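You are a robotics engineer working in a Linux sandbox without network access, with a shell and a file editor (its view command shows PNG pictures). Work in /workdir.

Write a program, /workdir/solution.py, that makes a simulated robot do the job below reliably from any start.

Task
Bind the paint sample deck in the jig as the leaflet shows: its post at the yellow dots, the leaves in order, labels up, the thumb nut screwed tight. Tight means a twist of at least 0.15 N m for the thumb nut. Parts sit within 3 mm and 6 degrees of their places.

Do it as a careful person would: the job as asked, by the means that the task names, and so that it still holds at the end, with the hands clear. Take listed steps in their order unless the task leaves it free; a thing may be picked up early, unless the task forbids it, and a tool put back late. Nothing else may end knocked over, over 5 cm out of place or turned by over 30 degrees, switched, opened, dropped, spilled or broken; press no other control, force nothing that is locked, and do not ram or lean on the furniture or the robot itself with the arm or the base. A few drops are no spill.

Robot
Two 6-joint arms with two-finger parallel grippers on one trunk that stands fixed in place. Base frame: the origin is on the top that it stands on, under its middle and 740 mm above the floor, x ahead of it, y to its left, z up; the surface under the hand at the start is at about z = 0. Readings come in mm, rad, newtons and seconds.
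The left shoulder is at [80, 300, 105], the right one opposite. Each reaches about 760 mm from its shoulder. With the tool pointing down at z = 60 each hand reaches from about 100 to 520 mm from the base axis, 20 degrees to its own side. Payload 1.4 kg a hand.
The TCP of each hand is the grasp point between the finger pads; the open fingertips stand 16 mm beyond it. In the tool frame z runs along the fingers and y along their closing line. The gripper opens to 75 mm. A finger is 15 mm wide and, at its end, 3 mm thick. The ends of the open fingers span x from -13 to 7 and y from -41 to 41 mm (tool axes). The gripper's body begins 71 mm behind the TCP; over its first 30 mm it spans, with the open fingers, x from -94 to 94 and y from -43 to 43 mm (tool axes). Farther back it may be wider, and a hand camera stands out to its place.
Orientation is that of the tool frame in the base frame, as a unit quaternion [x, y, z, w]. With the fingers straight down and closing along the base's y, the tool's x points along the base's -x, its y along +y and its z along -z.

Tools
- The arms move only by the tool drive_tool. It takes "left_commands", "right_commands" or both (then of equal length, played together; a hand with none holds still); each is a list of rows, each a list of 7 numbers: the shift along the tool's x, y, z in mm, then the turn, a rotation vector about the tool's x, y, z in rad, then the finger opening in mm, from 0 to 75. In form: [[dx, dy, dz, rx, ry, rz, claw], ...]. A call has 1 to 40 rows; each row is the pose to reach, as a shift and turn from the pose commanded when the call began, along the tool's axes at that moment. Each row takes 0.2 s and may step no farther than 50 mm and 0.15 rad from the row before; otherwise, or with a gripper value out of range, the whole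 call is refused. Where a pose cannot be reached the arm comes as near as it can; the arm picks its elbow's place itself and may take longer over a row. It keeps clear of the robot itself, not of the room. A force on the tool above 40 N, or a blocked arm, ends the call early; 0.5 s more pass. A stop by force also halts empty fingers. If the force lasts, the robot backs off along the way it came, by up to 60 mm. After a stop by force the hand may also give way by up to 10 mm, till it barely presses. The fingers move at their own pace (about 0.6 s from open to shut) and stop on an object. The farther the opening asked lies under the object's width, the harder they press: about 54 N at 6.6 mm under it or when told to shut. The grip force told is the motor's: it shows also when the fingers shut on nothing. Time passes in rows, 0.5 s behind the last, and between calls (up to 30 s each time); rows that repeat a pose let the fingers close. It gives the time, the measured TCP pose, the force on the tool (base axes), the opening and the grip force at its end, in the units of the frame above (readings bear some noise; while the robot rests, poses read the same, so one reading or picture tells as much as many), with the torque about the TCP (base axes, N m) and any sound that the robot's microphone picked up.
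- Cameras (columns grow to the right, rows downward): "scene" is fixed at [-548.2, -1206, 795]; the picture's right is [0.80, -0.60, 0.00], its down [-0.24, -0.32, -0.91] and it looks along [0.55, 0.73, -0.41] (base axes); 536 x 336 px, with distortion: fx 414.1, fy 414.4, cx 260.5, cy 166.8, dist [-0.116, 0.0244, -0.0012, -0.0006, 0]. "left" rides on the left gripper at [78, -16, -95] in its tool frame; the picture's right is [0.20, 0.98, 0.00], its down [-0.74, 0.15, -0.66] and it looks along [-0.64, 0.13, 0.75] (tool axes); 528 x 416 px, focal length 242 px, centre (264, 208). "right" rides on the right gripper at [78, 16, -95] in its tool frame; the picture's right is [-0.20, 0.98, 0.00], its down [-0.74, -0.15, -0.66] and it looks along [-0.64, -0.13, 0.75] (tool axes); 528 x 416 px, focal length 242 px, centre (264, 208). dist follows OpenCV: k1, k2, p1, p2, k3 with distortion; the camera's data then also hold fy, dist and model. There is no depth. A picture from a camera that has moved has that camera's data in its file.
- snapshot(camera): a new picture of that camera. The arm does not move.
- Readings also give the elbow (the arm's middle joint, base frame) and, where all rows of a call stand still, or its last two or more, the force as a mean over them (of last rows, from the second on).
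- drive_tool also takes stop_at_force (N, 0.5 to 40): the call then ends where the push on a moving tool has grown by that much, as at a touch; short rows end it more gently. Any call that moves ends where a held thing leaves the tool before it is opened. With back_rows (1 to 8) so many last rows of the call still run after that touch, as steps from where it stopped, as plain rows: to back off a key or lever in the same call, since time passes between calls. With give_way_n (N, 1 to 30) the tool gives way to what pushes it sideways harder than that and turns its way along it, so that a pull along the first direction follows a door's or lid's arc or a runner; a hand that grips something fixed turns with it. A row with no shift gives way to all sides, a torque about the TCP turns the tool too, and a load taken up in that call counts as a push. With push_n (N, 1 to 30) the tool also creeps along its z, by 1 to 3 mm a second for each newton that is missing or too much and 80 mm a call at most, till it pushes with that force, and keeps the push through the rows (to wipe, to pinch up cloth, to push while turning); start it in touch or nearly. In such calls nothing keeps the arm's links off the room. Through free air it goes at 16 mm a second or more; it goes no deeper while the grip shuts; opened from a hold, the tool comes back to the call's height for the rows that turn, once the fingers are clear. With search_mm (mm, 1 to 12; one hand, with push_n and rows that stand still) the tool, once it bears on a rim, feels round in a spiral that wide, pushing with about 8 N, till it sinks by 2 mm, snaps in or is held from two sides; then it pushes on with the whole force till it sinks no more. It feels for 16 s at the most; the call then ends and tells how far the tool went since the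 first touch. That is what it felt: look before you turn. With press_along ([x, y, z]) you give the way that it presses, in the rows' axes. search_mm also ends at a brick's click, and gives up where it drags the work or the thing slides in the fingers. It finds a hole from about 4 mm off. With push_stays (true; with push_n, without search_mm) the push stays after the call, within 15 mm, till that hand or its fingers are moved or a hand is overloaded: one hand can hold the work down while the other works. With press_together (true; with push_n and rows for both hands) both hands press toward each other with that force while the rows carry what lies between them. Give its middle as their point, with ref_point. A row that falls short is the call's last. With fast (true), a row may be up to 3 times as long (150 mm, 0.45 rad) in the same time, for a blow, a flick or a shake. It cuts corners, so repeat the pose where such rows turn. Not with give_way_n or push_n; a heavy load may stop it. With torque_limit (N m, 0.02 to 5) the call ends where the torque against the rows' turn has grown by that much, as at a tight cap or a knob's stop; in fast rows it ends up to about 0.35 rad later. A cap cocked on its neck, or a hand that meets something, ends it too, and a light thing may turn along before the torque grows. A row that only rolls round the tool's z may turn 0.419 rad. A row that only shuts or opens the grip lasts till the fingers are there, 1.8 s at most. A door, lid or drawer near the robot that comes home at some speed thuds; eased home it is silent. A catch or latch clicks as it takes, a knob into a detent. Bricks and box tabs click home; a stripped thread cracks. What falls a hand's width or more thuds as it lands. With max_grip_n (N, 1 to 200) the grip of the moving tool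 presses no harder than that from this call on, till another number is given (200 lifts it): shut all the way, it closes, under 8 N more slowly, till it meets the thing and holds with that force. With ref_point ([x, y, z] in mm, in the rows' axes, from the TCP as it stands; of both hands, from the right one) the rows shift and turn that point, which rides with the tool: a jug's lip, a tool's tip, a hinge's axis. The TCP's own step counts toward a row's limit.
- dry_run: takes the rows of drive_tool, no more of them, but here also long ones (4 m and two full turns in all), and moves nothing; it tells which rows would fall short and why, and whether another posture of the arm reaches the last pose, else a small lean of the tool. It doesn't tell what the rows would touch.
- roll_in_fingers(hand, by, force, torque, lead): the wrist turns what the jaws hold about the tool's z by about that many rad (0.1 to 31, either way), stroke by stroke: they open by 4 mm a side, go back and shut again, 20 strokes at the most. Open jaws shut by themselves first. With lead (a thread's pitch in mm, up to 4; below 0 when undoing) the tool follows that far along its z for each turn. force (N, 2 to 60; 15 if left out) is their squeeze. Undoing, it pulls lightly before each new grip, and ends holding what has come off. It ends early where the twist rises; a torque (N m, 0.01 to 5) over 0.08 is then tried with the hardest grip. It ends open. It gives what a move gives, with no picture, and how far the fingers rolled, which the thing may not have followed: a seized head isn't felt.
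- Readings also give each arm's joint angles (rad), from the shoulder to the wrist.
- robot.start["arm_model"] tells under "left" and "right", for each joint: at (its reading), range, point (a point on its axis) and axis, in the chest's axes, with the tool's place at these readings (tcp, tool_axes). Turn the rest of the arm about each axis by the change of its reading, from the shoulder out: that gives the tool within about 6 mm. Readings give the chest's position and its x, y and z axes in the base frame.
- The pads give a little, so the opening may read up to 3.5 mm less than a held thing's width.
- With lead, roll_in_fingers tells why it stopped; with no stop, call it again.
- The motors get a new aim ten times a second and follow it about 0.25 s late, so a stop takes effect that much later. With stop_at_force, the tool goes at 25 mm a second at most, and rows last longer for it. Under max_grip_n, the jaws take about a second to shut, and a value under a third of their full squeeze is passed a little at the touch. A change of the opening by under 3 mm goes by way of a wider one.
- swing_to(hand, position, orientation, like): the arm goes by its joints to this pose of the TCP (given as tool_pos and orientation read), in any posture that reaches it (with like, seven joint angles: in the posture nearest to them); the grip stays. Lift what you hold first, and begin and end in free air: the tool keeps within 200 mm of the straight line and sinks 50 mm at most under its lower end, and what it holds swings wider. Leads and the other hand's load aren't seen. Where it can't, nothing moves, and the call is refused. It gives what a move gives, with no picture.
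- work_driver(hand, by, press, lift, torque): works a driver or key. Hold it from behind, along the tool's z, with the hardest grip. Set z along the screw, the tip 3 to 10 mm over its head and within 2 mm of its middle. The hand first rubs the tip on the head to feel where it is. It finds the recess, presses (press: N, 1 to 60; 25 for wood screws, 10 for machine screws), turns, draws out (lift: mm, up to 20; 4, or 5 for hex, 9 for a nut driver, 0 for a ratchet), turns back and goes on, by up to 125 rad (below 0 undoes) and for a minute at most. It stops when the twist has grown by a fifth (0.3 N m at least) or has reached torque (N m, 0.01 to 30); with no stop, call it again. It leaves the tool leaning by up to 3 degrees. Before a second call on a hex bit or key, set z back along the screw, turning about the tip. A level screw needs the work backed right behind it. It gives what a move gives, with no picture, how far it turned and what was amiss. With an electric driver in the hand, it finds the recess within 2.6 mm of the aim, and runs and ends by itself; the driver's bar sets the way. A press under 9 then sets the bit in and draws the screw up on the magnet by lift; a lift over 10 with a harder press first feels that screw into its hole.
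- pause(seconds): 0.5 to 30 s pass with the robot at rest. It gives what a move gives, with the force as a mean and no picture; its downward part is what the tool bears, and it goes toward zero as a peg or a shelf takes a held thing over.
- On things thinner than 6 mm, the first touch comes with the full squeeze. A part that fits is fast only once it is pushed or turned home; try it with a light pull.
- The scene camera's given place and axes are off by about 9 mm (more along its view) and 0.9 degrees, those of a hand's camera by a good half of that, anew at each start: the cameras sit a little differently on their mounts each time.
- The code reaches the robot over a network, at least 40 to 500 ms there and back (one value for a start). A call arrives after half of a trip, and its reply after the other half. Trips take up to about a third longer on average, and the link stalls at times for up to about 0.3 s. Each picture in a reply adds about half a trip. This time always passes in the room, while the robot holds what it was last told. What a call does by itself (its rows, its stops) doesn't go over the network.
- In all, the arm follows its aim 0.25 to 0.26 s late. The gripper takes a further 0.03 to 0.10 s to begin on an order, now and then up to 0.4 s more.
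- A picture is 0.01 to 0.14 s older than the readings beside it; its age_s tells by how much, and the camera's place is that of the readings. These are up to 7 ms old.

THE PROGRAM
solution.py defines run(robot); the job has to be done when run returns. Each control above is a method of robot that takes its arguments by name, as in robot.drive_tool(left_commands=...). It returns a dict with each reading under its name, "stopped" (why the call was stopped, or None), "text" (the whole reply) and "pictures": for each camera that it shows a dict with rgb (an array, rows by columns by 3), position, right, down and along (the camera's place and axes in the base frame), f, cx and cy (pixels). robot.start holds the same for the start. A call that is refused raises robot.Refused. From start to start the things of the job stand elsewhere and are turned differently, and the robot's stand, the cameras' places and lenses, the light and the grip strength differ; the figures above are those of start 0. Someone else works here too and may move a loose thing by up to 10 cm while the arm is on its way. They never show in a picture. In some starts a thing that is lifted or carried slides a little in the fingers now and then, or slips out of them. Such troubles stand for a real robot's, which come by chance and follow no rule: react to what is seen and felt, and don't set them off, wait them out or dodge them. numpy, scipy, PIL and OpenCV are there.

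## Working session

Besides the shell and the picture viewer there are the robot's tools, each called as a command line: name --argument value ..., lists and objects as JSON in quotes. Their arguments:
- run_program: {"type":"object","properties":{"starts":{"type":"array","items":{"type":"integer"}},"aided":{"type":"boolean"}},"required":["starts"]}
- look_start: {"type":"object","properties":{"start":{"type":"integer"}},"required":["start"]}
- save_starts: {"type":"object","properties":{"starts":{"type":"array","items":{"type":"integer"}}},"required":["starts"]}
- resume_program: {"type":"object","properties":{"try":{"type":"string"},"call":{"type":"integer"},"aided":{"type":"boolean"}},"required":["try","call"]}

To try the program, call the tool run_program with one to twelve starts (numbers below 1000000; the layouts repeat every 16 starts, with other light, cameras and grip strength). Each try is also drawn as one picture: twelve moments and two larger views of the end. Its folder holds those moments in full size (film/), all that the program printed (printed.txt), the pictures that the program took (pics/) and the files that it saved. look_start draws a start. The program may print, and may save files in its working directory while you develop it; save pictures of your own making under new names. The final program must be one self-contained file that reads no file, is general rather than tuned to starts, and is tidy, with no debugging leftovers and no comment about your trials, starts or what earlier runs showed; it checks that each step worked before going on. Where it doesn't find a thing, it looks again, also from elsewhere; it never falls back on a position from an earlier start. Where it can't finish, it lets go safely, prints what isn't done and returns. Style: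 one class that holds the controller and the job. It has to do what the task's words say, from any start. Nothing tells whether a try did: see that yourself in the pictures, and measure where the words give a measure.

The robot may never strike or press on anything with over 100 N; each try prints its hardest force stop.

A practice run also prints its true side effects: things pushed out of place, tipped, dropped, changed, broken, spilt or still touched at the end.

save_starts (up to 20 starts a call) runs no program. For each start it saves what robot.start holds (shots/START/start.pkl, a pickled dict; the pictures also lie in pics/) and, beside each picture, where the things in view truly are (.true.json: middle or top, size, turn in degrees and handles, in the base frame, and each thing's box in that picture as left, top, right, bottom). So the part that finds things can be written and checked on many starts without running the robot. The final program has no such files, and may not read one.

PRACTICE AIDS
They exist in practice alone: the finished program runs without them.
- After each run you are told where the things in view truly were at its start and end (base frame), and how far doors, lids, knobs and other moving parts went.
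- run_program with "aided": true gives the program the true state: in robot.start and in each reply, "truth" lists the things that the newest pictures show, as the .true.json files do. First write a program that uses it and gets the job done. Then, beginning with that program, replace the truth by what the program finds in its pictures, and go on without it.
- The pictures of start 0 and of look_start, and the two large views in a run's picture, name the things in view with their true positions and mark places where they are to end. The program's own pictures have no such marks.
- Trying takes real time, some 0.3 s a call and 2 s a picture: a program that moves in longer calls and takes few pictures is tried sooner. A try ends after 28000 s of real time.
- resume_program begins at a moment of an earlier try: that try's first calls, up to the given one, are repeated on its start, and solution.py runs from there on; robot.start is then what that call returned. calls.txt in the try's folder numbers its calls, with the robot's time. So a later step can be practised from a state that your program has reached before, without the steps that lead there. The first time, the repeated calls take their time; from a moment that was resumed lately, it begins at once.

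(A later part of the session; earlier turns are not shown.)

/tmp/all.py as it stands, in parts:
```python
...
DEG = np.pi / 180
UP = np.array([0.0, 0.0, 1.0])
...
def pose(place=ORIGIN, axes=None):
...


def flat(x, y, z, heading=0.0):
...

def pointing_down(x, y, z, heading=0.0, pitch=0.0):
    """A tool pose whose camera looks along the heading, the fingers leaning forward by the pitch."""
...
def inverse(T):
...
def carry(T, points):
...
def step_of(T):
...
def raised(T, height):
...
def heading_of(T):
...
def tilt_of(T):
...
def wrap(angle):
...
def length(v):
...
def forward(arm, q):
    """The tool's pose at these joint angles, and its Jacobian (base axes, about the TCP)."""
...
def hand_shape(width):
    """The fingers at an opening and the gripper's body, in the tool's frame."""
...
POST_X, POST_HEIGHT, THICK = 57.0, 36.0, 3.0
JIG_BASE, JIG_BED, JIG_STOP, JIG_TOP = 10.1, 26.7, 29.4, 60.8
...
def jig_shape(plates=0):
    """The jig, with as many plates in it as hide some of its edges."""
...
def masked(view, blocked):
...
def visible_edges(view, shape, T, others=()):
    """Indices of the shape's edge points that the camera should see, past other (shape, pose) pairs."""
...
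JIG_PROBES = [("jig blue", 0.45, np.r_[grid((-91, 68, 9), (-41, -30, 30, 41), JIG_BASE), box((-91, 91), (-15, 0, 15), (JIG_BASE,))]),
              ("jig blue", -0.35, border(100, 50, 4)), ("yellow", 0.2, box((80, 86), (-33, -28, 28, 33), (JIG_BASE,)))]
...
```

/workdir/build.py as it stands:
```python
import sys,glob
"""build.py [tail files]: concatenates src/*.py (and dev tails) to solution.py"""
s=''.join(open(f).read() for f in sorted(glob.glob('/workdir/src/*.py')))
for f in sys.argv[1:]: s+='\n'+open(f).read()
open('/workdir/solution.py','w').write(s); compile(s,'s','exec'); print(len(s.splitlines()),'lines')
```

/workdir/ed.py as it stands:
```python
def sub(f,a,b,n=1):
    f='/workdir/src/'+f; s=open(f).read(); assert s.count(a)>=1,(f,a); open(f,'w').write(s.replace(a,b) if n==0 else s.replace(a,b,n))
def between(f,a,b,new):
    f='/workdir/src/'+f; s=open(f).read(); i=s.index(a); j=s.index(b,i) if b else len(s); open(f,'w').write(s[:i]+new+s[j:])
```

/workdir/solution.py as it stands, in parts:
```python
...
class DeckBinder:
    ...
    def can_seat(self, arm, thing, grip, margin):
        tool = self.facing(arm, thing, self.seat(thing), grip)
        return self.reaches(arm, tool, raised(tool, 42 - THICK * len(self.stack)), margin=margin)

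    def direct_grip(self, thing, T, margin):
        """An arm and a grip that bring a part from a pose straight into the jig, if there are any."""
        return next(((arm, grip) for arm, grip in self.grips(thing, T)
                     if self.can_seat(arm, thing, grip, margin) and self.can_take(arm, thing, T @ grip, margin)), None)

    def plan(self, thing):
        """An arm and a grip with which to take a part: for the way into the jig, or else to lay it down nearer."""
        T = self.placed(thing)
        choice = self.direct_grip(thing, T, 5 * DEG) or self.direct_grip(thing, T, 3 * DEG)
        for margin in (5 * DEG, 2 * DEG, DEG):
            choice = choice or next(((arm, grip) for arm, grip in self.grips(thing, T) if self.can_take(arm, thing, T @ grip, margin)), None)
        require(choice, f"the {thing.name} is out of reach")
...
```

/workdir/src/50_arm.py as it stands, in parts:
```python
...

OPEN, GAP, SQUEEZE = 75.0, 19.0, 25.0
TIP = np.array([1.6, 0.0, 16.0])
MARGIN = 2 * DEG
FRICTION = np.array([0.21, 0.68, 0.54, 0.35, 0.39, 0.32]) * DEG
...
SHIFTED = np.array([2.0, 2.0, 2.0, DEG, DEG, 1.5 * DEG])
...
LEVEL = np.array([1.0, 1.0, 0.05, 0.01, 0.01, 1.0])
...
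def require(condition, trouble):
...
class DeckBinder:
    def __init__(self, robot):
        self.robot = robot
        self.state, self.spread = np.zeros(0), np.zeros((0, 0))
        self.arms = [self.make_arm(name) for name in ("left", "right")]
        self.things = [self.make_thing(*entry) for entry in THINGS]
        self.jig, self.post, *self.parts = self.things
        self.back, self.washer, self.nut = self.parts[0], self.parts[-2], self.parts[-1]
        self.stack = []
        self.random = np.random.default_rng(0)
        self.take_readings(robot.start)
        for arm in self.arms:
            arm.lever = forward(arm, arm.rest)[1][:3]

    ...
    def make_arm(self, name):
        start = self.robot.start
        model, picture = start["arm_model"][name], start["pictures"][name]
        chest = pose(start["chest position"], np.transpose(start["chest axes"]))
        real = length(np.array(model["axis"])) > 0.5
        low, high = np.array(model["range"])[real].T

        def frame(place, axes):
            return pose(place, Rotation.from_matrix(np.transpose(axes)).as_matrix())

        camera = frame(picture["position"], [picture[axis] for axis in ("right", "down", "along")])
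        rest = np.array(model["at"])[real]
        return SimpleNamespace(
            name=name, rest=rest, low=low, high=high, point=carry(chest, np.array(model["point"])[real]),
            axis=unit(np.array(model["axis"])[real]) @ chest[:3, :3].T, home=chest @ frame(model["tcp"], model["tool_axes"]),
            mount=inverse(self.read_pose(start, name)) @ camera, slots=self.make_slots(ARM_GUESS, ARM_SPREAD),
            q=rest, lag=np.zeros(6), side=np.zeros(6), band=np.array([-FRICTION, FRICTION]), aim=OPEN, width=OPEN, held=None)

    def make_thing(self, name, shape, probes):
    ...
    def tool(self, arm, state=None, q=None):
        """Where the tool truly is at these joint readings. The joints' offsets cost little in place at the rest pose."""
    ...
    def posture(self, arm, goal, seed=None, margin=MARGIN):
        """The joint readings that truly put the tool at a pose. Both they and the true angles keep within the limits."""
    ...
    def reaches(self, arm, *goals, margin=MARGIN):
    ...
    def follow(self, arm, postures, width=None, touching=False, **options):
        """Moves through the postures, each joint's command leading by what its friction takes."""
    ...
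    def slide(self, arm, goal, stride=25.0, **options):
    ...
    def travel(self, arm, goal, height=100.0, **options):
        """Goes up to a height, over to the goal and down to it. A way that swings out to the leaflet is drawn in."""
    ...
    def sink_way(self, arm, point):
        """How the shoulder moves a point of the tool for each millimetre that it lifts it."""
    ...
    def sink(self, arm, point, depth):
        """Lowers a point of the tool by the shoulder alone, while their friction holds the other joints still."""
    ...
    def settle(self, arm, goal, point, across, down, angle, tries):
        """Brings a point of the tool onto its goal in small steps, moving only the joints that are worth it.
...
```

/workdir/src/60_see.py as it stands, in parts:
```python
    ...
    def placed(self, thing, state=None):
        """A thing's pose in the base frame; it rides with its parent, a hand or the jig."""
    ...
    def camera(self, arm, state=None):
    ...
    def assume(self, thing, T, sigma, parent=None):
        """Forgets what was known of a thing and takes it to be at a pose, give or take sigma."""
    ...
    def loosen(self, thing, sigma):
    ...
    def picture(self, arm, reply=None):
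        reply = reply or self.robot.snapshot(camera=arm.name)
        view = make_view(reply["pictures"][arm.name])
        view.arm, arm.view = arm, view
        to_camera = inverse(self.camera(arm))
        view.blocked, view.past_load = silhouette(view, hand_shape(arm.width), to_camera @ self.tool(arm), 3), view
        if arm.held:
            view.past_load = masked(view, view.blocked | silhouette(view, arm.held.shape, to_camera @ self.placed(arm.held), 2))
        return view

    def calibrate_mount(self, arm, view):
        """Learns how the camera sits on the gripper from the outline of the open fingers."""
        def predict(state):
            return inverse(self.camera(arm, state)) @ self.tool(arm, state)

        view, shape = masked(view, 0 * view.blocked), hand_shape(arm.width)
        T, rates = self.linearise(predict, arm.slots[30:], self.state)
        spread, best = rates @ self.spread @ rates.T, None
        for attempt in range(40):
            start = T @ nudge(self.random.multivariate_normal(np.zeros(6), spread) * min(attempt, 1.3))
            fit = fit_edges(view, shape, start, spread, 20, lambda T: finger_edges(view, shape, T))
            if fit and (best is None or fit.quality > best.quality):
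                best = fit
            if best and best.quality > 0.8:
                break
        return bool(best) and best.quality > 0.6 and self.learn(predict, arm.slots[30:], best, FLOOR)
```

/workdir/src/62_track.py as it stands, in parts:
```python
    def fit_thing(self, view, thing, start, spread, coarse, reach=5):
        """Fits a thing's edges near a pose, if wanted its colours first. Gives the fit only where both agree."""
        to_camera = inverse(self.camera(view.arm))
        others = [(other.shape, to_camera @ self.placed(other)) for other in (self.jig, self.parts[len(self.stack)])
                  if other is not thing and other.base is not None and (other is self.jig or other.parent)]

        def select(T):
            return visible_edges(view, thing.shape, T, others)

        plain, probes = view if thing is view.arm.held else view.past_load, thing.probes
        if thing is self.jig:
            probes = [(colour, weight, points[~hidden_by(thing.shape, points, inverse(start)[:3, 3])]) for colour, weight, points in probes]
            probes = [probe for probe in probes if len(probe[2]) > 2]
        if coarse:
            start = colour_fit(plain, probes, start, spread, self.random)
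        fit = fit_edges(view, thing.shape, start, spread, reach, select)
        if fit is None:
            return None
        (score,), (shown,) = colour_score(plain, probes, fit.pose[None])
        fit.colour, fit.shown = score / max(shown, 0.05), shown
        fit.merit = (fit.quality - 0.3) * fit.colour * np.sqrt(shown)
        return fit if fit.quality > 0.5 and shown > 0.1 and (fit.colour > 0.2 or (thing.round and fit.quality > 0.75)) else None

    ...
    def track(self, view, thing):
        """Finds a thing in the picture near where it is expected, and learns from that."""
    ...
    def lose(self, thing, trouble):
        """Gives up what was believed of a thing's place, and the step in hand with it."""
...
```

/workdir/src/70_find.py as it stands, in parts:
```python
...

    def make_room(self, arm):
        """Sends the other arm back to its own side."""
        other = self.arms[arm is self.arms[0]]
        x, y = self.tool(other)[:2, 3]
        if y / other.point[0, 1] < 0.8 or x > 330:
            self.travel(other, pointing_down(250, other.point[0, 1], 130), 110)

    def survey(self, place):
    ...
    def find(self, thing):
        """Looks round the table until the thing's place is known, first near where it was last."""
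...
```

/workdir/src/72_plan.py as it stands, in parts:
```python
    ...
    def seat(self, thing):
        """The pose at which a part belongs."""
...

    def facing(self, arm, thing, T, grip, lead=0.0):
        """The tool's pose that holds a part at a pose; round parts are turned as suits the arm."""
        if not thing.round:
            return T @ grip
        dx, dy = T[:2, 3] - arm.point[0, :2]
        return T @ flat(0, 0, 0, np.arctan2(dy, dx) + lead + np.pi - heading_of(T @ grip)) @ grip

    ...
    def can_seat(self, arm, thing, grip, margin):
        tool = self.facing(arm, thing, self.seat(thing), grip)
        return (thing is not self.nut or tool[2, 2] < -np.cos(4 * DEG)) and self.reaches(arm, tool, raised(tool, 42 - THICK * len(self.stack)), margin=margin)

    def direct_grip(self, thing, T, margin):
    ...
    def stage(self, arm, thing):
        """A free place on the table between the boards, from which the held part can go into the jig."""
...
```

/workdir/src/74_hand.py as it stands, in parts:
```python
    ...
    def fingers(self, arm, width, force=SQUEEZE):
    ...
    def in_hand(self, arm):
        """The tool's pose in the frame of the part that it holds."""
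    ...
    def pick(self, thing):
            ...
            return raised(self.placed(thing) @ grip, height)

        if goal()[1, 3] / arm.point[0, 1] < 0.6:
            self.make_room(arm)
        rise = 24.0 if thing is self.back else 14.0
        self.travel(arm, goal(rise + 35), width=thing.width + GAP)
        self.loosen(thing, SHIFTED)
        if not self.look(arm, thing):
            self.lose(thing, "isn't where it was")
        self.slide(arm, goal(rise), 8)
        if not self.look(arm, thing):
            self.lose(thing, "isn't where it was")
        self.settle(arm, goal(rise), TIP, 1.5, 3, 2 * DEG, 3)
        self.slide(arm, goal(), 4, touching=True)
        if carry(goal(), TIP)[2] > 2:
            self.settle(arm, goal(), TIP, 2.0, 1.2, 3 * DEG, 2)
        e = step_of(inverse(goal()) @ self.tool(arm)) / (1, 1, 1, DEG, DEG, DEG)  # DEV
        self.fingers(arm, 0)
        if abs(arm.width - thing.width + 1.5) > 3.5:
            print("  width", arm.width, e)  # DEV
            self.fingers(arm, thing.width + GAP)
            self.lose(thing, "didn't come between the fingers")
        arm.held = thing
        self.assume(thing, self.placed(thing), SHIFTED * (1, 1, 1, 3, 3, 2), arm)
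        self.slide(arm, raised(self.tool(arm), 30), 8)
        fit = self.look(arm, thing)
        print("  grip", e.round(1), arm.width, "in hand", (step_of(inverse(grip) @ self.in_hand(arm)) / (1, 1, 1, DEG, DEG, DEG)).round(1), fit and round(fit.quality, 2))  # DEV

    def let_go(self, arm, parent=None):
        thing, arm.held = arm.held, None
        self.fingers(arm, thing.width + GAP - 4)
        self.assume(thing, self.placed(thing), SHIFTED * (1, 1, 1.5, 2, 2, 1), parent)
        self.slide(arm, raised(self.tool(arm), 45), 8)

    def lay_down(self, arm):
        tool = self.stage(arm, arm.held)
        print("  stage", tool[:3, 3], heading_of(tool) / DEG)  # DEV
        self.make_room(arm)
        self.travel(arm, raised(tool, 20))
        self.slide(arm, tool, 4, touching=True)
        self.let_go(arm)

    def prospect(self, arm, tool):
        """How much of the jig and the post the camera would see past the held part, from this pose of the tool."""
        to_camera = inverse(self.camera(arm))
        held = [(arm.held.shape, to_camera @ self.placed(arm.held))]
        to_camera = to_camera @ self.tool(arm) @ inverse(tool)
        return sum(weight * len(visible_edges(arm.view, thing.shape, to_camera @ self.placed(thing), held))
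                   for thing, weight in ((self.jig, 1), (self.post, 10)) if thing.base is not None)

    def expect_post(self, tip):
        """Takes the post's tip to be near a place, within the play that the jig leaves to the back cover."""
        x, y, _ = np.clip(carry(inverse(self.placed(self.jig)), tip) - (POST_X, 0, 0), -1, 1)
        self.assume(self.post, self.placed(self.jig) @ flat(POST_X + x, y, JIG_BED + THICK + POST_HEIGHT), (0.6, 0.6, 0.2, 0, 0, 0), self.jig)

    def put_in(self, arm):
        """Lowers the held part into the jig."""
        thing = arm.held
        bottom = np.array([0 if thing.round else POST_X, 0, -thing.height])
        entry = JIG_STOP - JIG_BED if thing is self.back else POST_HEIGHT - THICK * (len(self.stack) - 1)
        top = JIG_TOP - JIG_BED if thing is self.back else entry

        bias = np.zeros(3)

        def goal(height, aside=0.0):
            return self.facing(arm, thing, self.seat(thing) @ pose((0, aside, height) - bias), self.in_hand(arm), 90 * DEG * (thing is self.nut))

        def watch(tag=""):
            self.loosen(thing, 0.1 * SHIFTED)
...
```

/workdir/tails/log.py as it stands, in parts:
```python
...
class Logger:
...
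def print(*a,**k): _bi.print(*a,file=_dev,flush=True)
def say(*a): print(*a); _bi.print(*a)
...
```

```bash
cd /workdir && cat tails/n3.py; cut -c1-220 runs/020_start5/dev.txt | head -70; cat lab.py | head -80
```

```text
def run(robot):
    R=Logger(robot); b=restore(R,BLOB)
    try:
        arm=next(a for a in b.arms if a.held); nut=b.nut
        def rep(tag,look=True):
            r=R.last; v=b.picture(arm); f=b.track(v,b.jig); g=b.track(v,nut); t=R.truth['thumb nut']; j=R.truth['back cover']; jg=R.truth['binding jig']
            print(R.n,tag,'h',round(heading_of(b.tool(arm))/DEG%360-180),'nut',g and (inverse(b.seat(nut))@b.placed(nut))[:3,3].round(1),'true',t['centre'],t['yaw'],j['centre'],j['yaw'],jg['centre'][:2],jg['yaw'],'F',r[arm.name+'_wrist_force'],'M',r[arm.name+'_wrist_torque'][2],r[arm.name+'_width'])
        def turn_to(a0,a1,z0,z1,**k):
            n=int(abs(a1-a0)/(8*DEG))+1; q=arm.q; ps=[]
            for s in np.linspace(0,1,n+1)[1:]:
                q=b.posture(arm,b.facing(arm,nut,b.seat(nut)@pose((0,0,z0+s*(z1-z0))),grip,a0+s*(a1-a0)),q,MARGIN/3); ps.append(q)
            return b.follow(arm,ps,touching=True,**k)
        def lead():
            T=b.tool(arm); dx,dy=b.seat(nut)[:2,3]-arm.point[0,:2]; return wrap(heading_of(T)-np.pi-np.arctan2(dy,dx))
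        grip=pointing_down(0,0,-11,0,5*DEG)@pose(-TIP); z=4
        for k in range(14):
            arm.held=None; b.fingers(arm,38); b.assume(nut,b.placed(nut),SHIFTED*.5,b.jig)
            turn_to(lead(),90*DEG,z,z); rep('back'); z=(inverse(b.seat(nut))@b.placed(nut))[2,3]
            b.fingers(arm,0,15); arm.held=nut; b.assume(nut,b.placed(nut),SHIFTED*.5,arm)
            r=turn_to(90*DEG,-90*DEG,z-1,z-2,torque_limit=0.12); print('   M',r['left_wrist_torque'],r['stopped'])
            if r['stopped']:
                rep('stop')
                if z<1.5: break
        for k in range(14):
            a=lead()
            if a<-95*DEG: break
            r=turn_to(a,a-4*DEG,z-2,z-2); rep('step')
            if r['left_wrist_torque'][2]>0.5: break
    except Exception: say(_tb.format_exc()[-600:])
4 back h 47 nut [0.5 0.5 3.7] true [338.0, 50.0, 67.0] 162.0 [281.0, 50.0, 46.0] -90.0 [280.0, 50.0] -90.0 F [4.6, -4.7, 1.6] M -0.06 38.4
   M [0.0, -0.09, 0.1] None
11 back h 48 nut [0.3 1.  3.7] true [338.0, 50.0, 67.0] -18.0 [281.0, 51.0, 46.0] -90.0 [280.0, 50.0] -90.0 F [4.6, -4.4, 0.3] M -0.06 37.8
   M [0.09, 0.06, 0.08] None
18 back h 47 nut [0.3 1.2 3.2] true [338.0, 51.0, 66.0] 162.0 [281.0, 51.0, 46.0] -90.0 [280.0, 50.0] -90.0 F [1.0, -0.8, -0.6] M -0.06 37.8
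   M [0.0, -0.15, 0.09] None
25 back h 48 nut [0.5 1.6 2.1] true [338.0, 51.0, 66.0] -18.0 [281.0, 51.0, 46.0] -90.0 [280.0, 50.0] -90.0 F [1.6, -1.5, 0.6] M -0.08 37.8
   M [0.05, 0.13, 0.09] None
32 back h 48 nut [0.1 1.2 2.2] true [338.0, 51.0, 65.0] 162.0 [281.0, 51.0, 46.0] -90.0 [280.0, 50.0] -90.0 F [0.2, 0.1, 0.2] M -0.01 37.8
   M [0.05, -0.04, 0.08] None
39 back h 47 nut [0.5 0.8 1.9] true [338.0, 51.0, 65.0] -18.0 [281.0, 51.0, 46.0] -90.0 [280.0, 50.0] -90.0 F [4.8, -4.9, 2.2] M -0.04 37.8
   M [0.04, -0.06, 0.07] None
46 back h 48 nut [0.4 1.5 1. ] true [338.0, 51.0, 64.0] 162.0 [281.0, 51.0, 46.0] -90.0 [280.0, 50.0] -90.0 F [2.8, -3.2, 0.5] M -0.06 37.8
   M [0.01, -0.17, 0.09] None
53 back h 47 nut [0.4 1.  0.7] true [338.0, 51.0, 64.0] -18.0 [281.0, 51.0, 46.0] -90.0 [280.0, 50.0] -90.0 F [3.1, -3.5, 0.9] M -0.04 37.8
   M [0.01, -0.1, 0.17] None
60 back h 48 nut [ 0.6  1.4 -0.2] true [338.0, 51.0, 63.0] 163.0 [281.0, 51.0, 45.0] -90.0 [280.0, 50.0] -90.0 F [4.3, -6.2, 1.3] M -0.05 37.8
  #62 STOP drive_tool stopped in row 3 (left hand): the torque grew by the amount asked; the commanded pose is now the measured one
   M [-0.07, -0.01, -0.16] stopped in row 3 (left hand): the torque grew by the amount asked; the commanded pose is now the measured one
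64 stop h 38 nut [-0.5  0.1  0.3] true [337.0, 50.0, 63.0] 150.0 [280.0, 50.0, 45.0] -90.0 [280.0, 50.0] -90.0 F [-0.5, 0.0, 0.2] M -0.02 23.7
66 step h 35 nut [-0.5 -0.2  0.4] true [337.0, 50.0, 63.0] 148.0 [280.0, 50.0, 46.0] -91.0 [280.0, 50.0] -90.0 F [-1.1, -1.2, 1.3] M 0.18 23.7
68 step h 32 nut [-0.4  0.   0.2] true [337.0, 50.0, 63.0] 146.0 [280.0, 50.0, 46.0] -91.0 [280.0, 50.0] -90.0 F [-3.4, 2.4, -0.5] M 0.23 23.7
70 step h 29 nut [-0.5 -0.2  0.4] true [337.0, 50.0, 63.0] 144.0 [280.0, 50.0, 46.0] -91.0 [280.0, 50.0] -90.0 F [-4.6, 3.6, 0.3] M 0.25 23.7
72 step h 27 nut [-0.5 -0.1  0.4] true [337.0, 50.0, 63.0] 142.0 [280.0, 50.0, 45.0] -91.0 [280.0, 50.0] -90.0 F [-3.3, 2.6, 0.1] M 0.24 23.7
74 step h 24 nut [-0.5 -0.1  0.5] true [337.0, 50.0, 63.0] 141.0 [280.0, 50.0, 45.0] -91.0 [280.0, 50.0] -90.0 F [-2.2, 3.0, -0.3] M 0.22 24.0
76 step h 22 nut [-0.3 -0.1  0.4] true [337.0, 49.0, 63.0] 140.0 [280.0, 50.0, 45.0] -91.0 [280.0, 50.0] -90.0 F [-4.6, 3.6, 0.2] M 0.27 24.0
78 step h 20 nut [-0.4 -0.2  0.4] true [337.0, 49.0, 63.0] 139.0 [280.0, 50.0, 45.0] -91.0 [280.0, 50.0] -90.0 F [-3.9, 3.0, -0.3] M 0.29 24.3
80 step h 17 nut [-0.1  0.   0.4] true [337.0, 49.0, 63.0] 138.0 [280.0, 50.0, 45.0] -91.0 [280.0, 50.0] -90.0 F [-3.7, 3.0, 0.1] M 0.23 24.3
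82 step h 14 nut [0.1 0.  0.4] true [337.0, 49.0, 63.0] 138.0 [280.0, 50.0, 45.0] -91.0 [280.0, 50.0] -90.0 F [-6.0, 3.9, -0.8] M 0.27 24.6
84 step h 11 nut [0.5 0.2 0.5] true [337.0, 49.0, 63.0] 137.0 [280.0, 50.0, 45.0] -91.0 [280.0, 50.0] -90.0 F [-2.2, 1.7, 1.0] M 0.19 25.0
86 step h 9 nut [-0.8 -0.1  0.6] true [337.0, 50.0, 63.0] 137.0 [280.0, 50.0, 45.0] -91.0 [280.0, 50.0] -90.0 F [-3.8, 1.6, 0.3] M 0.2 25.0
88 step h 6 nut [-1.  -0.3  0.8] true [337.0, 49.0, 63.0] 136.0 [280.0, 50.0, 45.0] -91.0 [280.0, 50.0] -90.0 F [-3.3, 2.9, 0.5] M 0.17 25.0
90 step h 4 nut [-1.  -0.3  0.9] true [337.0, 49.0, 63.0] 136.0 [280.0, 50.0, 45.0] -91.0 [280.0, 50.0] -90.0 F [-1.0, 1.3, -0.3] M 0.23 25.0
92 step h 1 nut [-2.1  0.1  2.3] true [337.0, 49.0, 63.0] 136.0 [280.0, 50.0, 45.0] -91.0 [280.0, 50.0] -90.0 F [-2.4, 3.4, 0.2] M 0.19 25.0
import pickle,glob,json,sys,time
open('/tmp/all.py','w').write(''.join(open(_f).read() for _f in sorted(glob.glob('/workdir/src/*.py')))); exec(compile(open('/tmp/all.py').read(),'/tmp/all.py','exec'))
from zoom import crop,tile
np.set_printoptions(precision=2,suppress=True,linewidth=200)
def load(run,pics=True):
    f=open(glob.glob(f'/workdir/runs/{run}*/log.pkl')[0],'rb'); L=[]
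    while True:
        try: n,k,r=pickle.load(f)
        except Exception: return L
        if pics and r.get('pictures'):
            for p in r['pictures'].values(): p['rgb']=cv2.imdecode(np.frombuffer(p['rgb'],np.uint8),1)
        L.append((n,k,r))
def binder(L): return DeckBinder(SimpleNamespace(start=L[0][2]))
def show(rgb,s=1,gamma=.8): return cv2.resize((255*(np.asarray(rgb)[::-1,::-1,::-1]/255)**gamma).astype(np.uint8),None,fx=s,fy=s,interpolation=cv2.INTER_CUBIC)
def overlay(v,items,s=2,gamma=.8,box=None):
    im=cv2.resize((255*(v.rgb[...,::-1]/255)**gamma).astype(np.uint8),None,fx=s,fy=s,interpolation=cv2.INTER_CUBIC)
    for it in items:
        sh,T=it[:2]
        if len(it)>2 and it[2] is not None: i,good=it[2].index,it[2].good
        else: i=visible_edges(v,sh,T); good=np.ones(len(i))*2
        for u,g in zip(project(v,carry(T,sh.point[i])),good): cv2.circle(im,tuple(((u+.5)*s*16-8).astype(int)),12,[(0,0,255),(0,255,0),(255,255,0)][int(g)],-1,cv2.LINE_AA,4)
    im=im[::-1,::-1]
    if box is not None: im=im[max(0,int(box[1]*s)):int(box[3]*s),max(0,int(box[0]*s)):int(box[2]*s)]
    return im.copy()
def first(f):
    r=pickle.load(open(f+'/log.pkl','rb'))[2]
    for p in r['pictures'].values(): p['rgb']=cv2.imdecode(np.frombuffer(p['rgb'],np.uint8),1)
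    return r
NAMES={'binding jig':'jig','black washer':'washer'}
def truth_of(L):
    T={}
    for n,k,r in L:
        tr=r.get('truth') or []
        for t in (tr['things'] if isinstance(tr,dict) else tr): T[NAMES.get(t['name'],t['name'].replace(' sample',''))]=t
    return T
def true_pose(t,name):
    x,y,z=t['centre']; h=(t['yaw']+90)*DEG
    if name=='jig': return flat(x,y,0,h)
    return flat(x,y,{'back cover':z-16.5,'thumb nut':z+6.5}.get(name,z+1),h)
class Replay:
    class Refused(Exception): pass
    class End(BaseException): pass
    def __init__(s,L,stop=10**9): s.L=L; s.start=L[0][2]; s.n=0; s.stop=stop; s.last={}; s.truth={}; s.t=0
    def __getattr__(s,name):
        def call(**k):
            if s.n+1>=len(s.L) or s.n>=s.stop: raise s.End()
            s.n+=1; n,kw,r=s.L[s.n]
            if n!=name: print('DIVERGED at',s.n,n,name); raise s.End()
            s.t=r.get('time_s',s.t); tr=r.get('truth') or []; s.truth.update({t['name']:t for t in (tr['things'] if isinstance(tr,dict) else tr)}); s.last={**s.last,**r}; return r
        return call
def replay(run,stop=10**9,quiet=True,src=None):
    """re-runs the try's own program on its log up to call stop; gives the binder and the log"""
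    import io,contextlib,os
    L=load(run); code=open(src or glob.glob(f'/workdir/runs/{run}*/solution.py')[0]).read(); g={'__name__':'sol'}; exec(compile(code.replace("open('dev.txt','w')","__import__('sys').stdout" if not quiet else "open('/dev/null','w')"),'sol','exec'),g); R=Replay(L,stop); g['Logger']=lambda r:r; box=[]
    init=g['DeckBinder'].__init__
    def grab(s,r): box.append(s); init(s,r)
    g['DeckBinder'].__init__=grab
    if 'restore' in g:
        rs=g['restore']
        def grab2(*a): box.append(rs(*a)); return box[-1]
        g['restore']=grab2
    with contextlib.redirect_stdout(io.StringIO() if quiet else sys.stdout):
        try: g['run'](R)
        except (Replay.End,SystemExit): pass
    return box[0],L
```

```bash
cd /workdir && cp -r src old/src_before_screw && cat > /tmp/e1.py <<'EOF'
import sys; sys.path.insert(0,'/workdir')
from ed import *
# --- looking
sub('60_see.py','''        view.arm, arm.view = arm, view
        to_camera''','''        view.arm, arm.view = arm, view
        if not arm.calibrated and arm.width > OPEN - 2:
            arm.calibrated = self.calibrate_mount(arm, view)
        to_camera''')
sub('60_see.py','''        view, shape = masked(view, 0 * view.blocked), hand_shape(arm.width)
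''','''        shape = hand_shape(arm.width)
''')
sub('50_arm.py','aim=OPEN, width=OPEN, held=None)','''
            aim=OPEN, width=OPEN, held=None, source=None, view=None, calibrated=False)''')
sub('50_arm.py',"np.array([-FRICTION, FRICTION]), \n","np.array([-FRICTION, FRICTION]),\n")
sub('50_arm.py','''        self.stack = []
''','''        self.stack, self.due = [], self.back
''')
sub('62_track.py','(self.jig, self.parts[len(self.stack)])','(self.jig, self.due)')
sub('70_find.py','''    def make_room(self, arm):
        """Sends the other arm back to its own side."""
        other = self.arms[arm is self.arms[0]]
        x, y = self.tool(other)[:2, 3]
        if y / other.point[0, 1] < 0.8 or x > 330:
            self.travel(other, pointing_down(250, other.point[0, 1], 130), 110)
''','''    def park(self, arm):
        """Sends an arm back to its own side, clear of everything."""
        x, y, z = self.tool(arm)[:3, 3]
        if y / arm.point[0, 1] < 0.8 or x > 330 or z < 90:
            self.travel(arm, pointing_down(250, arm.point[0, 1], 130), 110)

    def make_room(self, arm):
        self.park(self.arms[arm is self.arms[0]])
''')
# --- planning
sub('72_plan.py','''        return (thing is not self.nut or tool[2, 2] < -np.cos(4 * DEG)) and self.reaches(arm, tool, raised(tool, 42 - THICK * len(self.stack)), margin=margin)
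''','''        return self.reaches(arm, tool, raised(tool, 42 - THICK * len(self.stack)), margin=margin)

    def sweep(self, arm, grip):
        """The leads between which an arm can turn the nut on the post with this grip."""
        ends = []
        for step in (10 * DEG, -10 * DEG):
            lead = 0.0
            while abs(lead) < 105 * DEG and self.reaches(
                    arm, self.facing(arm, self.nut, raised(self.seat(self.nut), 10), grip, lead + step), margin=3 * DEG):
                lead += step
            ends.append(lead)
        return ends
''')
sub('72_plan.py','''    def facing(self''','''    def offset(self, thing):
        """How far from their places a part's hole and its other end are, in the jig's axes."""
        points = np.array([(x * (not thing.round), 0, -thing.height) for x in (POST_X, -POST_X)])
        return carry(inverse(self.seat(thing)) @ self.placed(thing), points) - points

    def sits(self, thing):
        """Whether a part lies in its place; the nut may still be at the start of the thread."""
        if thing is self.nut:
            return length((self.offset(thing)[0] - 3 * UP) / (3.5, 3.5, 6)) < 1 and tilt_of(self.placed(thing)) < 12 * DEG
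        return (length(self.offset(thing) / (2.5, 2.5, 4.5)) < (1, 1.4)).all()

    def facing(self''')
between('74_hand.py','    def let_go(',None,'''    def let_go(self, arm, parent=None):
        thing, arm.held = arm.held, None
        self.fingers(arm, thing.width + GAP - 4)
        self.assume(thing, self.placed(thing), SHIFTED * (1, 1, 1.5, 2, 2, 1), parent)
        self.slide(arm, raised(self.tool(arm), 45), 8)

    def lay_down(self, arm, tool):
        print("  stage", tool[:3, 3], heading_of(tool) / DEG)  # DEV
        self.make_room(arm)
        self.travel(arm, raised(tool, 20))
        self.slide(arm, tool, 4, touching=True)
        self.let_go(arm)

    def prospect(self, arm, tool):
        """How much of the jig and the post the camera would see past the held part, from this pose of the tool."""
        to_camera = inverse(self.camera(arm))
        held = [(arm.held.shape, to_camera @ self.placed(arm.held))]
        to_camera = to_camera @ self.tool(arm) @ inverse(tool)
        return sum(weight * len(visible_edges(arm.view, thing.shape, to_camera @ self.placed(thing), held))
                   for thing, weight in ((self.jig, 1), (self.post, 10)) if thing.base is not None)

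    def expect_post(self, tip):
        """Takes the post's tip to be near a place, within the play that the jig leaves to the back cover."""
        x, y, _ = np.clip(carry(inverse(self.placed(self.jig)), tip) - (POST_X, 0, 0), -1, 1)
        self.assume(self.post, self.placed(self.jig) @ flat(POST_X + x, y, JIG_BED + THICK + POST_HEIGHT), (0.6, 0.6, 0.2, 0, 0, 0), self.jig)

    def watch(self, arm, tag=""):
        """Learns from one picture where the part that is due, the jig and the post are; gives their fits."""
        self.loosen(self.due, 0.1 * SHIFTED)
        view = self.picture(arm)
        fits = [self.track(view, thing) if thing.base is not None else None for thing in (self.due, self.jig, self.post)]
        self.report(tag, fits)  # DEV
        return fits

    def put_in(self, arm):
        """Lowers the held part into the jig; the nut is started on its thread."""
        thing = arm.held
        bottom = np.array([0 if thing.round else POST_X, 0, -thing.height])
        entry = JIG_STOP - JIG_BED if thing is self.back else POST_HEIGHT - THICK * (len(self.stack) - 1)
        top = JIG_TOP - JIG_BED if thing is self.back else entry
        depth = PILOT if thing is self.nut else min(entry, 8.0)
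        first, last = self.sweep(arm, self.in_hand(arm)) if thing is self.nut else (0.0, 0.0)
        bias = np.zeros(3)

        def goal(height, aside=0.0):
            return self.facing(arm, thing, self.seat(thing) @ pose((0, aside, height) - bias), self.in_hand(arm), 0.7 * first)

        self.make_room(arm)
        self.travel(arm, max((goal(top + 22, y) for y in (0, -35, 35, -60, 60)), key=lambda tool: self.prospect(arm, tool)))
        self.loosen(self.jig, SHIFTED * LEVEL)
        fit = self.watch(arm, "aside")[1]
        if not fit or fit.colour < 0.45:
            self.lose(self.jig, "isn't where it was")
        self.slide(arm, goal(top + 10), 10)
        self.watch(arm, "over")
        if thing is self.back:
            self.settle(arm, goal(top + 6), carry(inverse(self.in_hand(arm)), (-58, 0, 0)), 1.5, 3, 1.5 * DEG, 4)
            self.slide(arm, goal(entry + 9), 4)
            self.watch(arm, "low")
        for _ in range(4):
            for _ in range(3):
                point = carry(inverse(self.in_hand(arm)), bottom)
                way = self.sink_way(arm, point)
                self.settle(arm, pose(5 * way) @ goal(entry - 0.5), point, 0.55, 2.0, 1.5 * DEG, 8)
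                self.watch(arm, "aim")
                off = self.offset(thing)[0] + bias
                miss = (off - (off[2] - entry + 0.5) * way @ self.seat(thing)[:3, :3])[:2]
                print("        miss", miss.round(1))  # DEV
                if length(miss) < 0.75:
                    break
            self.sink(arm, point, off[2] - entry + depth + 3)
            self.loosen(thing, 0.5 * SHIFTED)
            self.loosen(self.jig, 0.2 * SHIFTED * LEVEL)
            self.watch(arm, "sunk")
            off = self.offset(thing)[0] + bias
            if off[2] < entry - depth / 2 + 0.7 * (thing is self.back):
                break
            # Where the part came to rest tells how far off its distance from the camera was judged.
            sight = carry(inverse(self.seat(thing)), self.camera(arm)[:3, 3]) - bottom - off
            bias += sight / sight[2] * np.clip(entry - 0.4 - off[2], -2.5, 2.5) * (thing is not self.back)
            print("  MISS", bias)  # DEV
            self.sink(arm, point, -depth - 6)
            self.watch(arm, "up")
        else:
            raise RuntimeError(f"the {thing.name} won't go in")
        if thing is self.nut:
            self.wind(arm, self.in_hand(arm), last, entry - depth - 3, torque_limit=TWIST)
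        elif thing is not self.back:
            self.slide(arm, goal(1), 3, touching=True)
        self.let_go(arm, self.jig)
        self.loosen(self.jig, 0.5 * SHIFTED * LEVEL)
        if thing is not self.back:
            self.expect_post(self.placed(self.post)[:3, 3])
        if not self.watch(arm, "done")[0]:
            self.lose(thing, "isn't to be seen in the jig")

    def accept(self, thing):
        """Counts a part that sits in its place to the stack."""
        self.assume(thing, self.seat(thing) if thing is not self.back else self.placed(thing), 0.1 * SHIFTED, self.jig)
        self.stack.append(thing)
        if thing is self.back:
            self.expect_post(carry(self.placed(thing), (POST_X, 0, POST_HEIGHT)))
        if not thing.round:
            self.jig.shape = jig_shape(len(self.stack))
            self.jig.probes = [(colour, 0.7 * weight, points) for colour, weight, points in JIG_PROBES] + [
                (colour, 0.3 * weight, points + (JIG_BED + THICK * len(self.stack)) * UP) for colour, weight, points in thing.probes]

    # ------------------------------------------------------------ the nut

    def lead_of(self, arm):
        dx, dy = self.seat(self.nut)[:2, 3] - arm.point[0, :2]
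        return wrap(heading_of(self.tool(arm)) - np.pi - np.arctan2(dy, dx))

    def wind(self, arm, grip, last, height, **options):
        """Swings the tool round the post to a lead, as for a nut at a height over its seat. Gives the twist on the wrist."""
        first, place, postures = self.lead_of(arm), raised(self.seat(self.nut), height), [arm.q]
        for lead in np.linspace(first, last, int(abs(last - first) / (8 * DEG)) + 2)[1:]:
            postures.append(self.posture(arm, self.facing(arm, self.nut, place, grip, lead), postures[-1], MARGIN / 3))
        reply = self.follow(arm, postures[1:], touching=True, **options)
        return -reply[arm.name + "_wrist_torque"][2]

    def tighten(self):
        """Turns the nut down stroke by stroke, until it lies on the washer and withstands the twist."""
        nut = self.nut
        grips = [pointing_down(0, 0, -10, 0, pitch * DEG) @ pose(-TIP) for pitch in range(0, 31, 5)]
        (first, last), arm, grip = max(((self.sweep(arm, grip), arm, grip) for grip in grips for arm in self.arms),
                                       key=lambda option: round(option[0][0] - option[0][1], 2))
        print("  tighten", arm.name, first / DEG, last / DEG, round(180 - tilt_of(grip) / DEG))  # DEV
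        require(first - last > 30 * DEG, "the thumb nut can't be turned where it is")

        def goal(height):
            return self.facing(arm, nut, raised(self.seat(nut), height), grip, first)

        self.make_room(arm)
        self.travel(arm, goal(28), width=nut.width + GAP - 4)
        self.loosen(self.jig, SHIFTED * LEVEL)
        if not self.watch(arm, "above")[1]:
            self.lose(self.jig, "isn't where it was")
        self.slide(arm, goal(self.offset(nut)[0, 2]), 4)
        friction = 0.05
        for _ in range(int(9 * 2 * np.pi / (first - last))):
            self.loosen(nut, 0.5 * SHIFTED)
            if not self.watch(arm, "stroke")[0] or not self.sits(nut):
                self.slide(arm, goal(45), 8)
                self.lose(nut, "isn't on the post")
            height = max(self.offset(nut)[0, 2], 0.0)
            self.settle(arm, goal(height), TIP, 1.5, 2.0, 3 * DEG, 3)
            self.fingers(arm, 0, FIRM if height < 3 else SQUEEZE)
            gripped = abs(arm.width - nut.width + 2) < 3.5
            twist = -self.wind(arm, grip, first - 10 * DEG, height - 1) - friction if gripped and height < 3 else 0.0
            print("      width", arm.width, "twist", round(twist, 2), "friction", round(friction, 2))  # DEV
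            if gripped and twist < TWIST - 0.05:
                self.wind(arm, grip, last, height - 1.5, torque_limit=TWIST)
            self.fingers(arm, nut.width + GAP - 4)
            if twist >= TWIST - 0.05:
                self.slide(arm, raised(self.tool(arm), 45), 8)
                self.watch(arm, "tight")  # DEV
                return self.accept(nut)
            friction = max(friction, self.wind(arm, grip, first, height))
        raise RuntimeError("the thumb nut doesn't get tight")

    # ------------------------------------------------------------ the job

    def advance(self, thing):
        """Takes the next step toward having a part in its place."""
        self.find(self.jig)
        arm = next((arm for arm in self.arms if arm.held), None)
        if arm and self.can_seat(arm, thing, self.in_hand(arm), 2 * DEG):
            self.put_in(arm)
        elif arm:
            self.lay_down(arm, self.stage(arm, thing))
        elif thing.base is None:
            self.find(thing)
        elif not self.sits(thing):
            self.pick(thing)
        elif thing is self.nut:
            self.tighten()
        else:
            self.accept(thing)

    def add(self, thing):
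        """Brings a part into its place, starting anew from how things are after each trouble."""
        self.due = thing
        for _ in range(STEPS):
            try:
                self.advance(thing)
            except (RuntimeError, self.robot.Refused) as trouble:
                print(f"Trouble: {trouble}.")
                print("   at", self.robot.n)  # DEV
            if thing in self.stack:
                return True
        return False

    def bind(self):
        for arm in self.arms:
            self.picture(arm, self.robot.start)
        if all(self.add(part) for part in self.parts):
            print("The deck is bound and the thumb nut is tight.")
        else:
            print("Not done:", ", ".join(part.name for part in self.parts if part not in self.stack))
        for arm in self.arms:
            with contextlib.suppress(RuntimeError, self.robot.Refused):
                if arm.held:
                    self.lay_down(arm, arm.source)
            with contextlib.suppress(RuntimeError, self.robot.Refused):
                self.park(arm)


def run(robot):
    DeckBinder(robot).bind()
''')
sub('74_hand.py','''        return -reply[arm.name + "_wrist_torque"][2]''','''        return reply[arm.name + "_wrist_torque"] @ forward(arm, arm.q)[0][:3, 2]''')
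sub('74_hand.py','''            self.lose(thing, "isn't where it was")
        self.slide(arm, goal(rise), 8)''','''            self.lose(thing, "isn't where it was")
        if self.sits(thing):
            return
        self.slide(arm, goal(rise), 8)''')
sub('74_hand.py','''            self.settle(arm, goal(), TIP, 2.0, 1.2, 3 * DEG, 2)
''','''            self.settle(arm, goal(), TIP, 2.0, 1.2, 3 * DEG, 2)
        else:
            self.sink(arm, TIP, (self.tool(arm) - goal())[2, 3] + 1.5)
''')
sub('74_hand.py','''        arm.held = thing
''','''        arm.held, arm.source = thing, self.tool(arm)
''')
sub('50_arm.py','''OPEN, GAP, SQUEEZE = 75.0, 19.0, 25.0
''','''OPEN, GAP, SQUEEZE, FIRM = 75.0, 19.0, 25.0, 50.0
PILOT, TWIST, STEPS = 3.0, 0.33, 20
''')
EOF
python3 /tmp/e1.py && cat > tails/j3.py <<'EOF'
def _report(b,tag,fits):
    th=b.due; e=step_of(inverse(b.seat(th))@b.placed(th)); o=b.offset(th)
    entry=JIG_STOP-JIG_BED if th is b.back else POST_HEIGHT-THICK*(len(b.stack)-1)
    t=getattr(b.robot,'truth',{}).get({'washer':'black washer'}.get(th.name,th.name.replace(' leaf',' sample leaf')))
    print('   ',b.robot.n,tag,' '.join('%d/%d/%d'%(len(f.index),f.quality*100,f.colour*100) if f else '-' for f in fits),(o[0]-(0,0,entry*(tag in('aside','over','low','aim','sunk','up')))).round(1),(e[3:5] if th.round else e[3:])/DEG//.1*.1,*((t['centre'],t['yaw']) if t else ()))
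DeckBinder.report=_report
_add=DeckBinder.add
def _add2(b,thing):
    print(thing.name,'call',b.robot.n,'t',round(b.robot.t),'cpu',round(_time.process_time()))
    return _add(b,thing)
DeckBinder.add=_add2
def run(robot):
    R=Logger(robot)
    try: DeckBinder(R).bind()
    except Exception: say(_tb.format_exc()[-900:])
    print('END call',R.n,'t',round(R.t),'cpu',round(_time.process_time()))
EOF
python3 build.py tails/log.py tails/j3.py
```

```text
1307 lines
```

```bash
cd /workdir && ls runs | tail -3 && sed -n 1,60p src/74_hand.py && python3 build.py tails/log.py tails/j3.py && python3 -m pyflakes solution.py 2>/dev/null | head
```

```text
019_start5
020_start5
021_start5

    # ------------------------------------------------------------ handling

    def fingers(self, arm, width, force=SQUEEZE):
        arm.aim = width
        self.take_readings(self.robot.drive_tool(**{arm.name + "_commands": [[0.0] * 6 + [float(width)]] * 3}, max_grip_n=force))

    def in_hand(self, arm):
        """The tool's pose in the frame of the part that it holds."""
        return inverse(self.placed(arm.held)) @ self.tool(arm)

    def pick(self, thing):
        arm, grip = self.plan(thing)
        print("  plan", arm.name, round(heading_of(self.placed(thing) @ grip) / DEG % 360 - 180), round(180 - tilt_of(grip) / DEG), self.placed(thing)[:3, 3], round(tilt_of(self.placed(thing)) / DEG))  # DEV

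        def goal(height=0.0):
            return raised(self.placed(thing) @ grip, height)

        if goal()[1, 3] / arm.point[0, 1] < 0.6:
            self.make_room(arm)
        rise = 24.0 if thing is self.back else 14.0
        self.travel(arm, goal(rise + 35), width=thing.width + GAP)
        self.loosen(thing, SHIFTED)
        if not self.look(arm, thing):
            self.lose(thing, "isn't where it was")
        if self.sits(thing):
            return
        self.slide(arm, goal(rise), 8)
        if not self.look(arm, thing):
            self.lose(thing, "isn't where it was")
        self.settle(arm, goal(rise), TIP, 1.5, 3, 2 * DEG, 3)
        self.slide(arm, goal(), 4, touching=True)
        if carry(goal(), TIP)[2] > 2:
            self.settle(arm, goal(), TIP, 2.0, 1.2, 3 * DEG, 2)
        else:
            self.sink(arm, TIP, (self.tool(arm) - goal())[2, 3] + 1.5)
        e = step_of(inverse(goal()) @ self.tool(arm)) / (1, 1, 1, DEG, DEG, DEG)  # DEV
        self.fingers(arm, 0)
        if abs(arm.width - thing.width + 1.5) > 3.5:
            print("  width", arm.width, e)  # DEV
            self.fingers(arm, thing.width + GAP)
            self.lose(thing, "didn't come between the fingers")
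        arm.held, arm.source = thing, self.tool(arm)
        self.assume(thing, self.placed(thing), SHIFTED * (1, 1, 1, 3, 3, 2), arm)
        self.slide(arm, raised(self.tool(arm), 30), 8)
        fit = self.look(arm, thing)
        print("  grip", e.round(1), arm.width, "in hand", (step_of(inverse(grip) @ self.in_hand(arm)) / (1, 1, 1, DEG, DEG, DEG)).round(1), fit and round(fit.quality, 2))  # DEV

    def let_go(self, arm, parent=None):
        thing, arm.held = arm.held, None
        self.fingers(arm, thing.width + GAP - 4)
        self.assume(thing, self.placed(thing), SHIFTED * (1, 1, 1.5, 2, 2, 1), parent)
        self.slide(arm, raised(self.tool(arm), 45), 8)

    def lay_down(self, arm, tool):
        print("  stage", tool[:3, 3], heading_of(tool) / DEG)  # DEV
        self.make_room(arm)
        self.travel(arm, raised(tool, 20))
        self.slide(arm, tool, 4, touching=True)
        self.let_go(arm)
1307 lines
```

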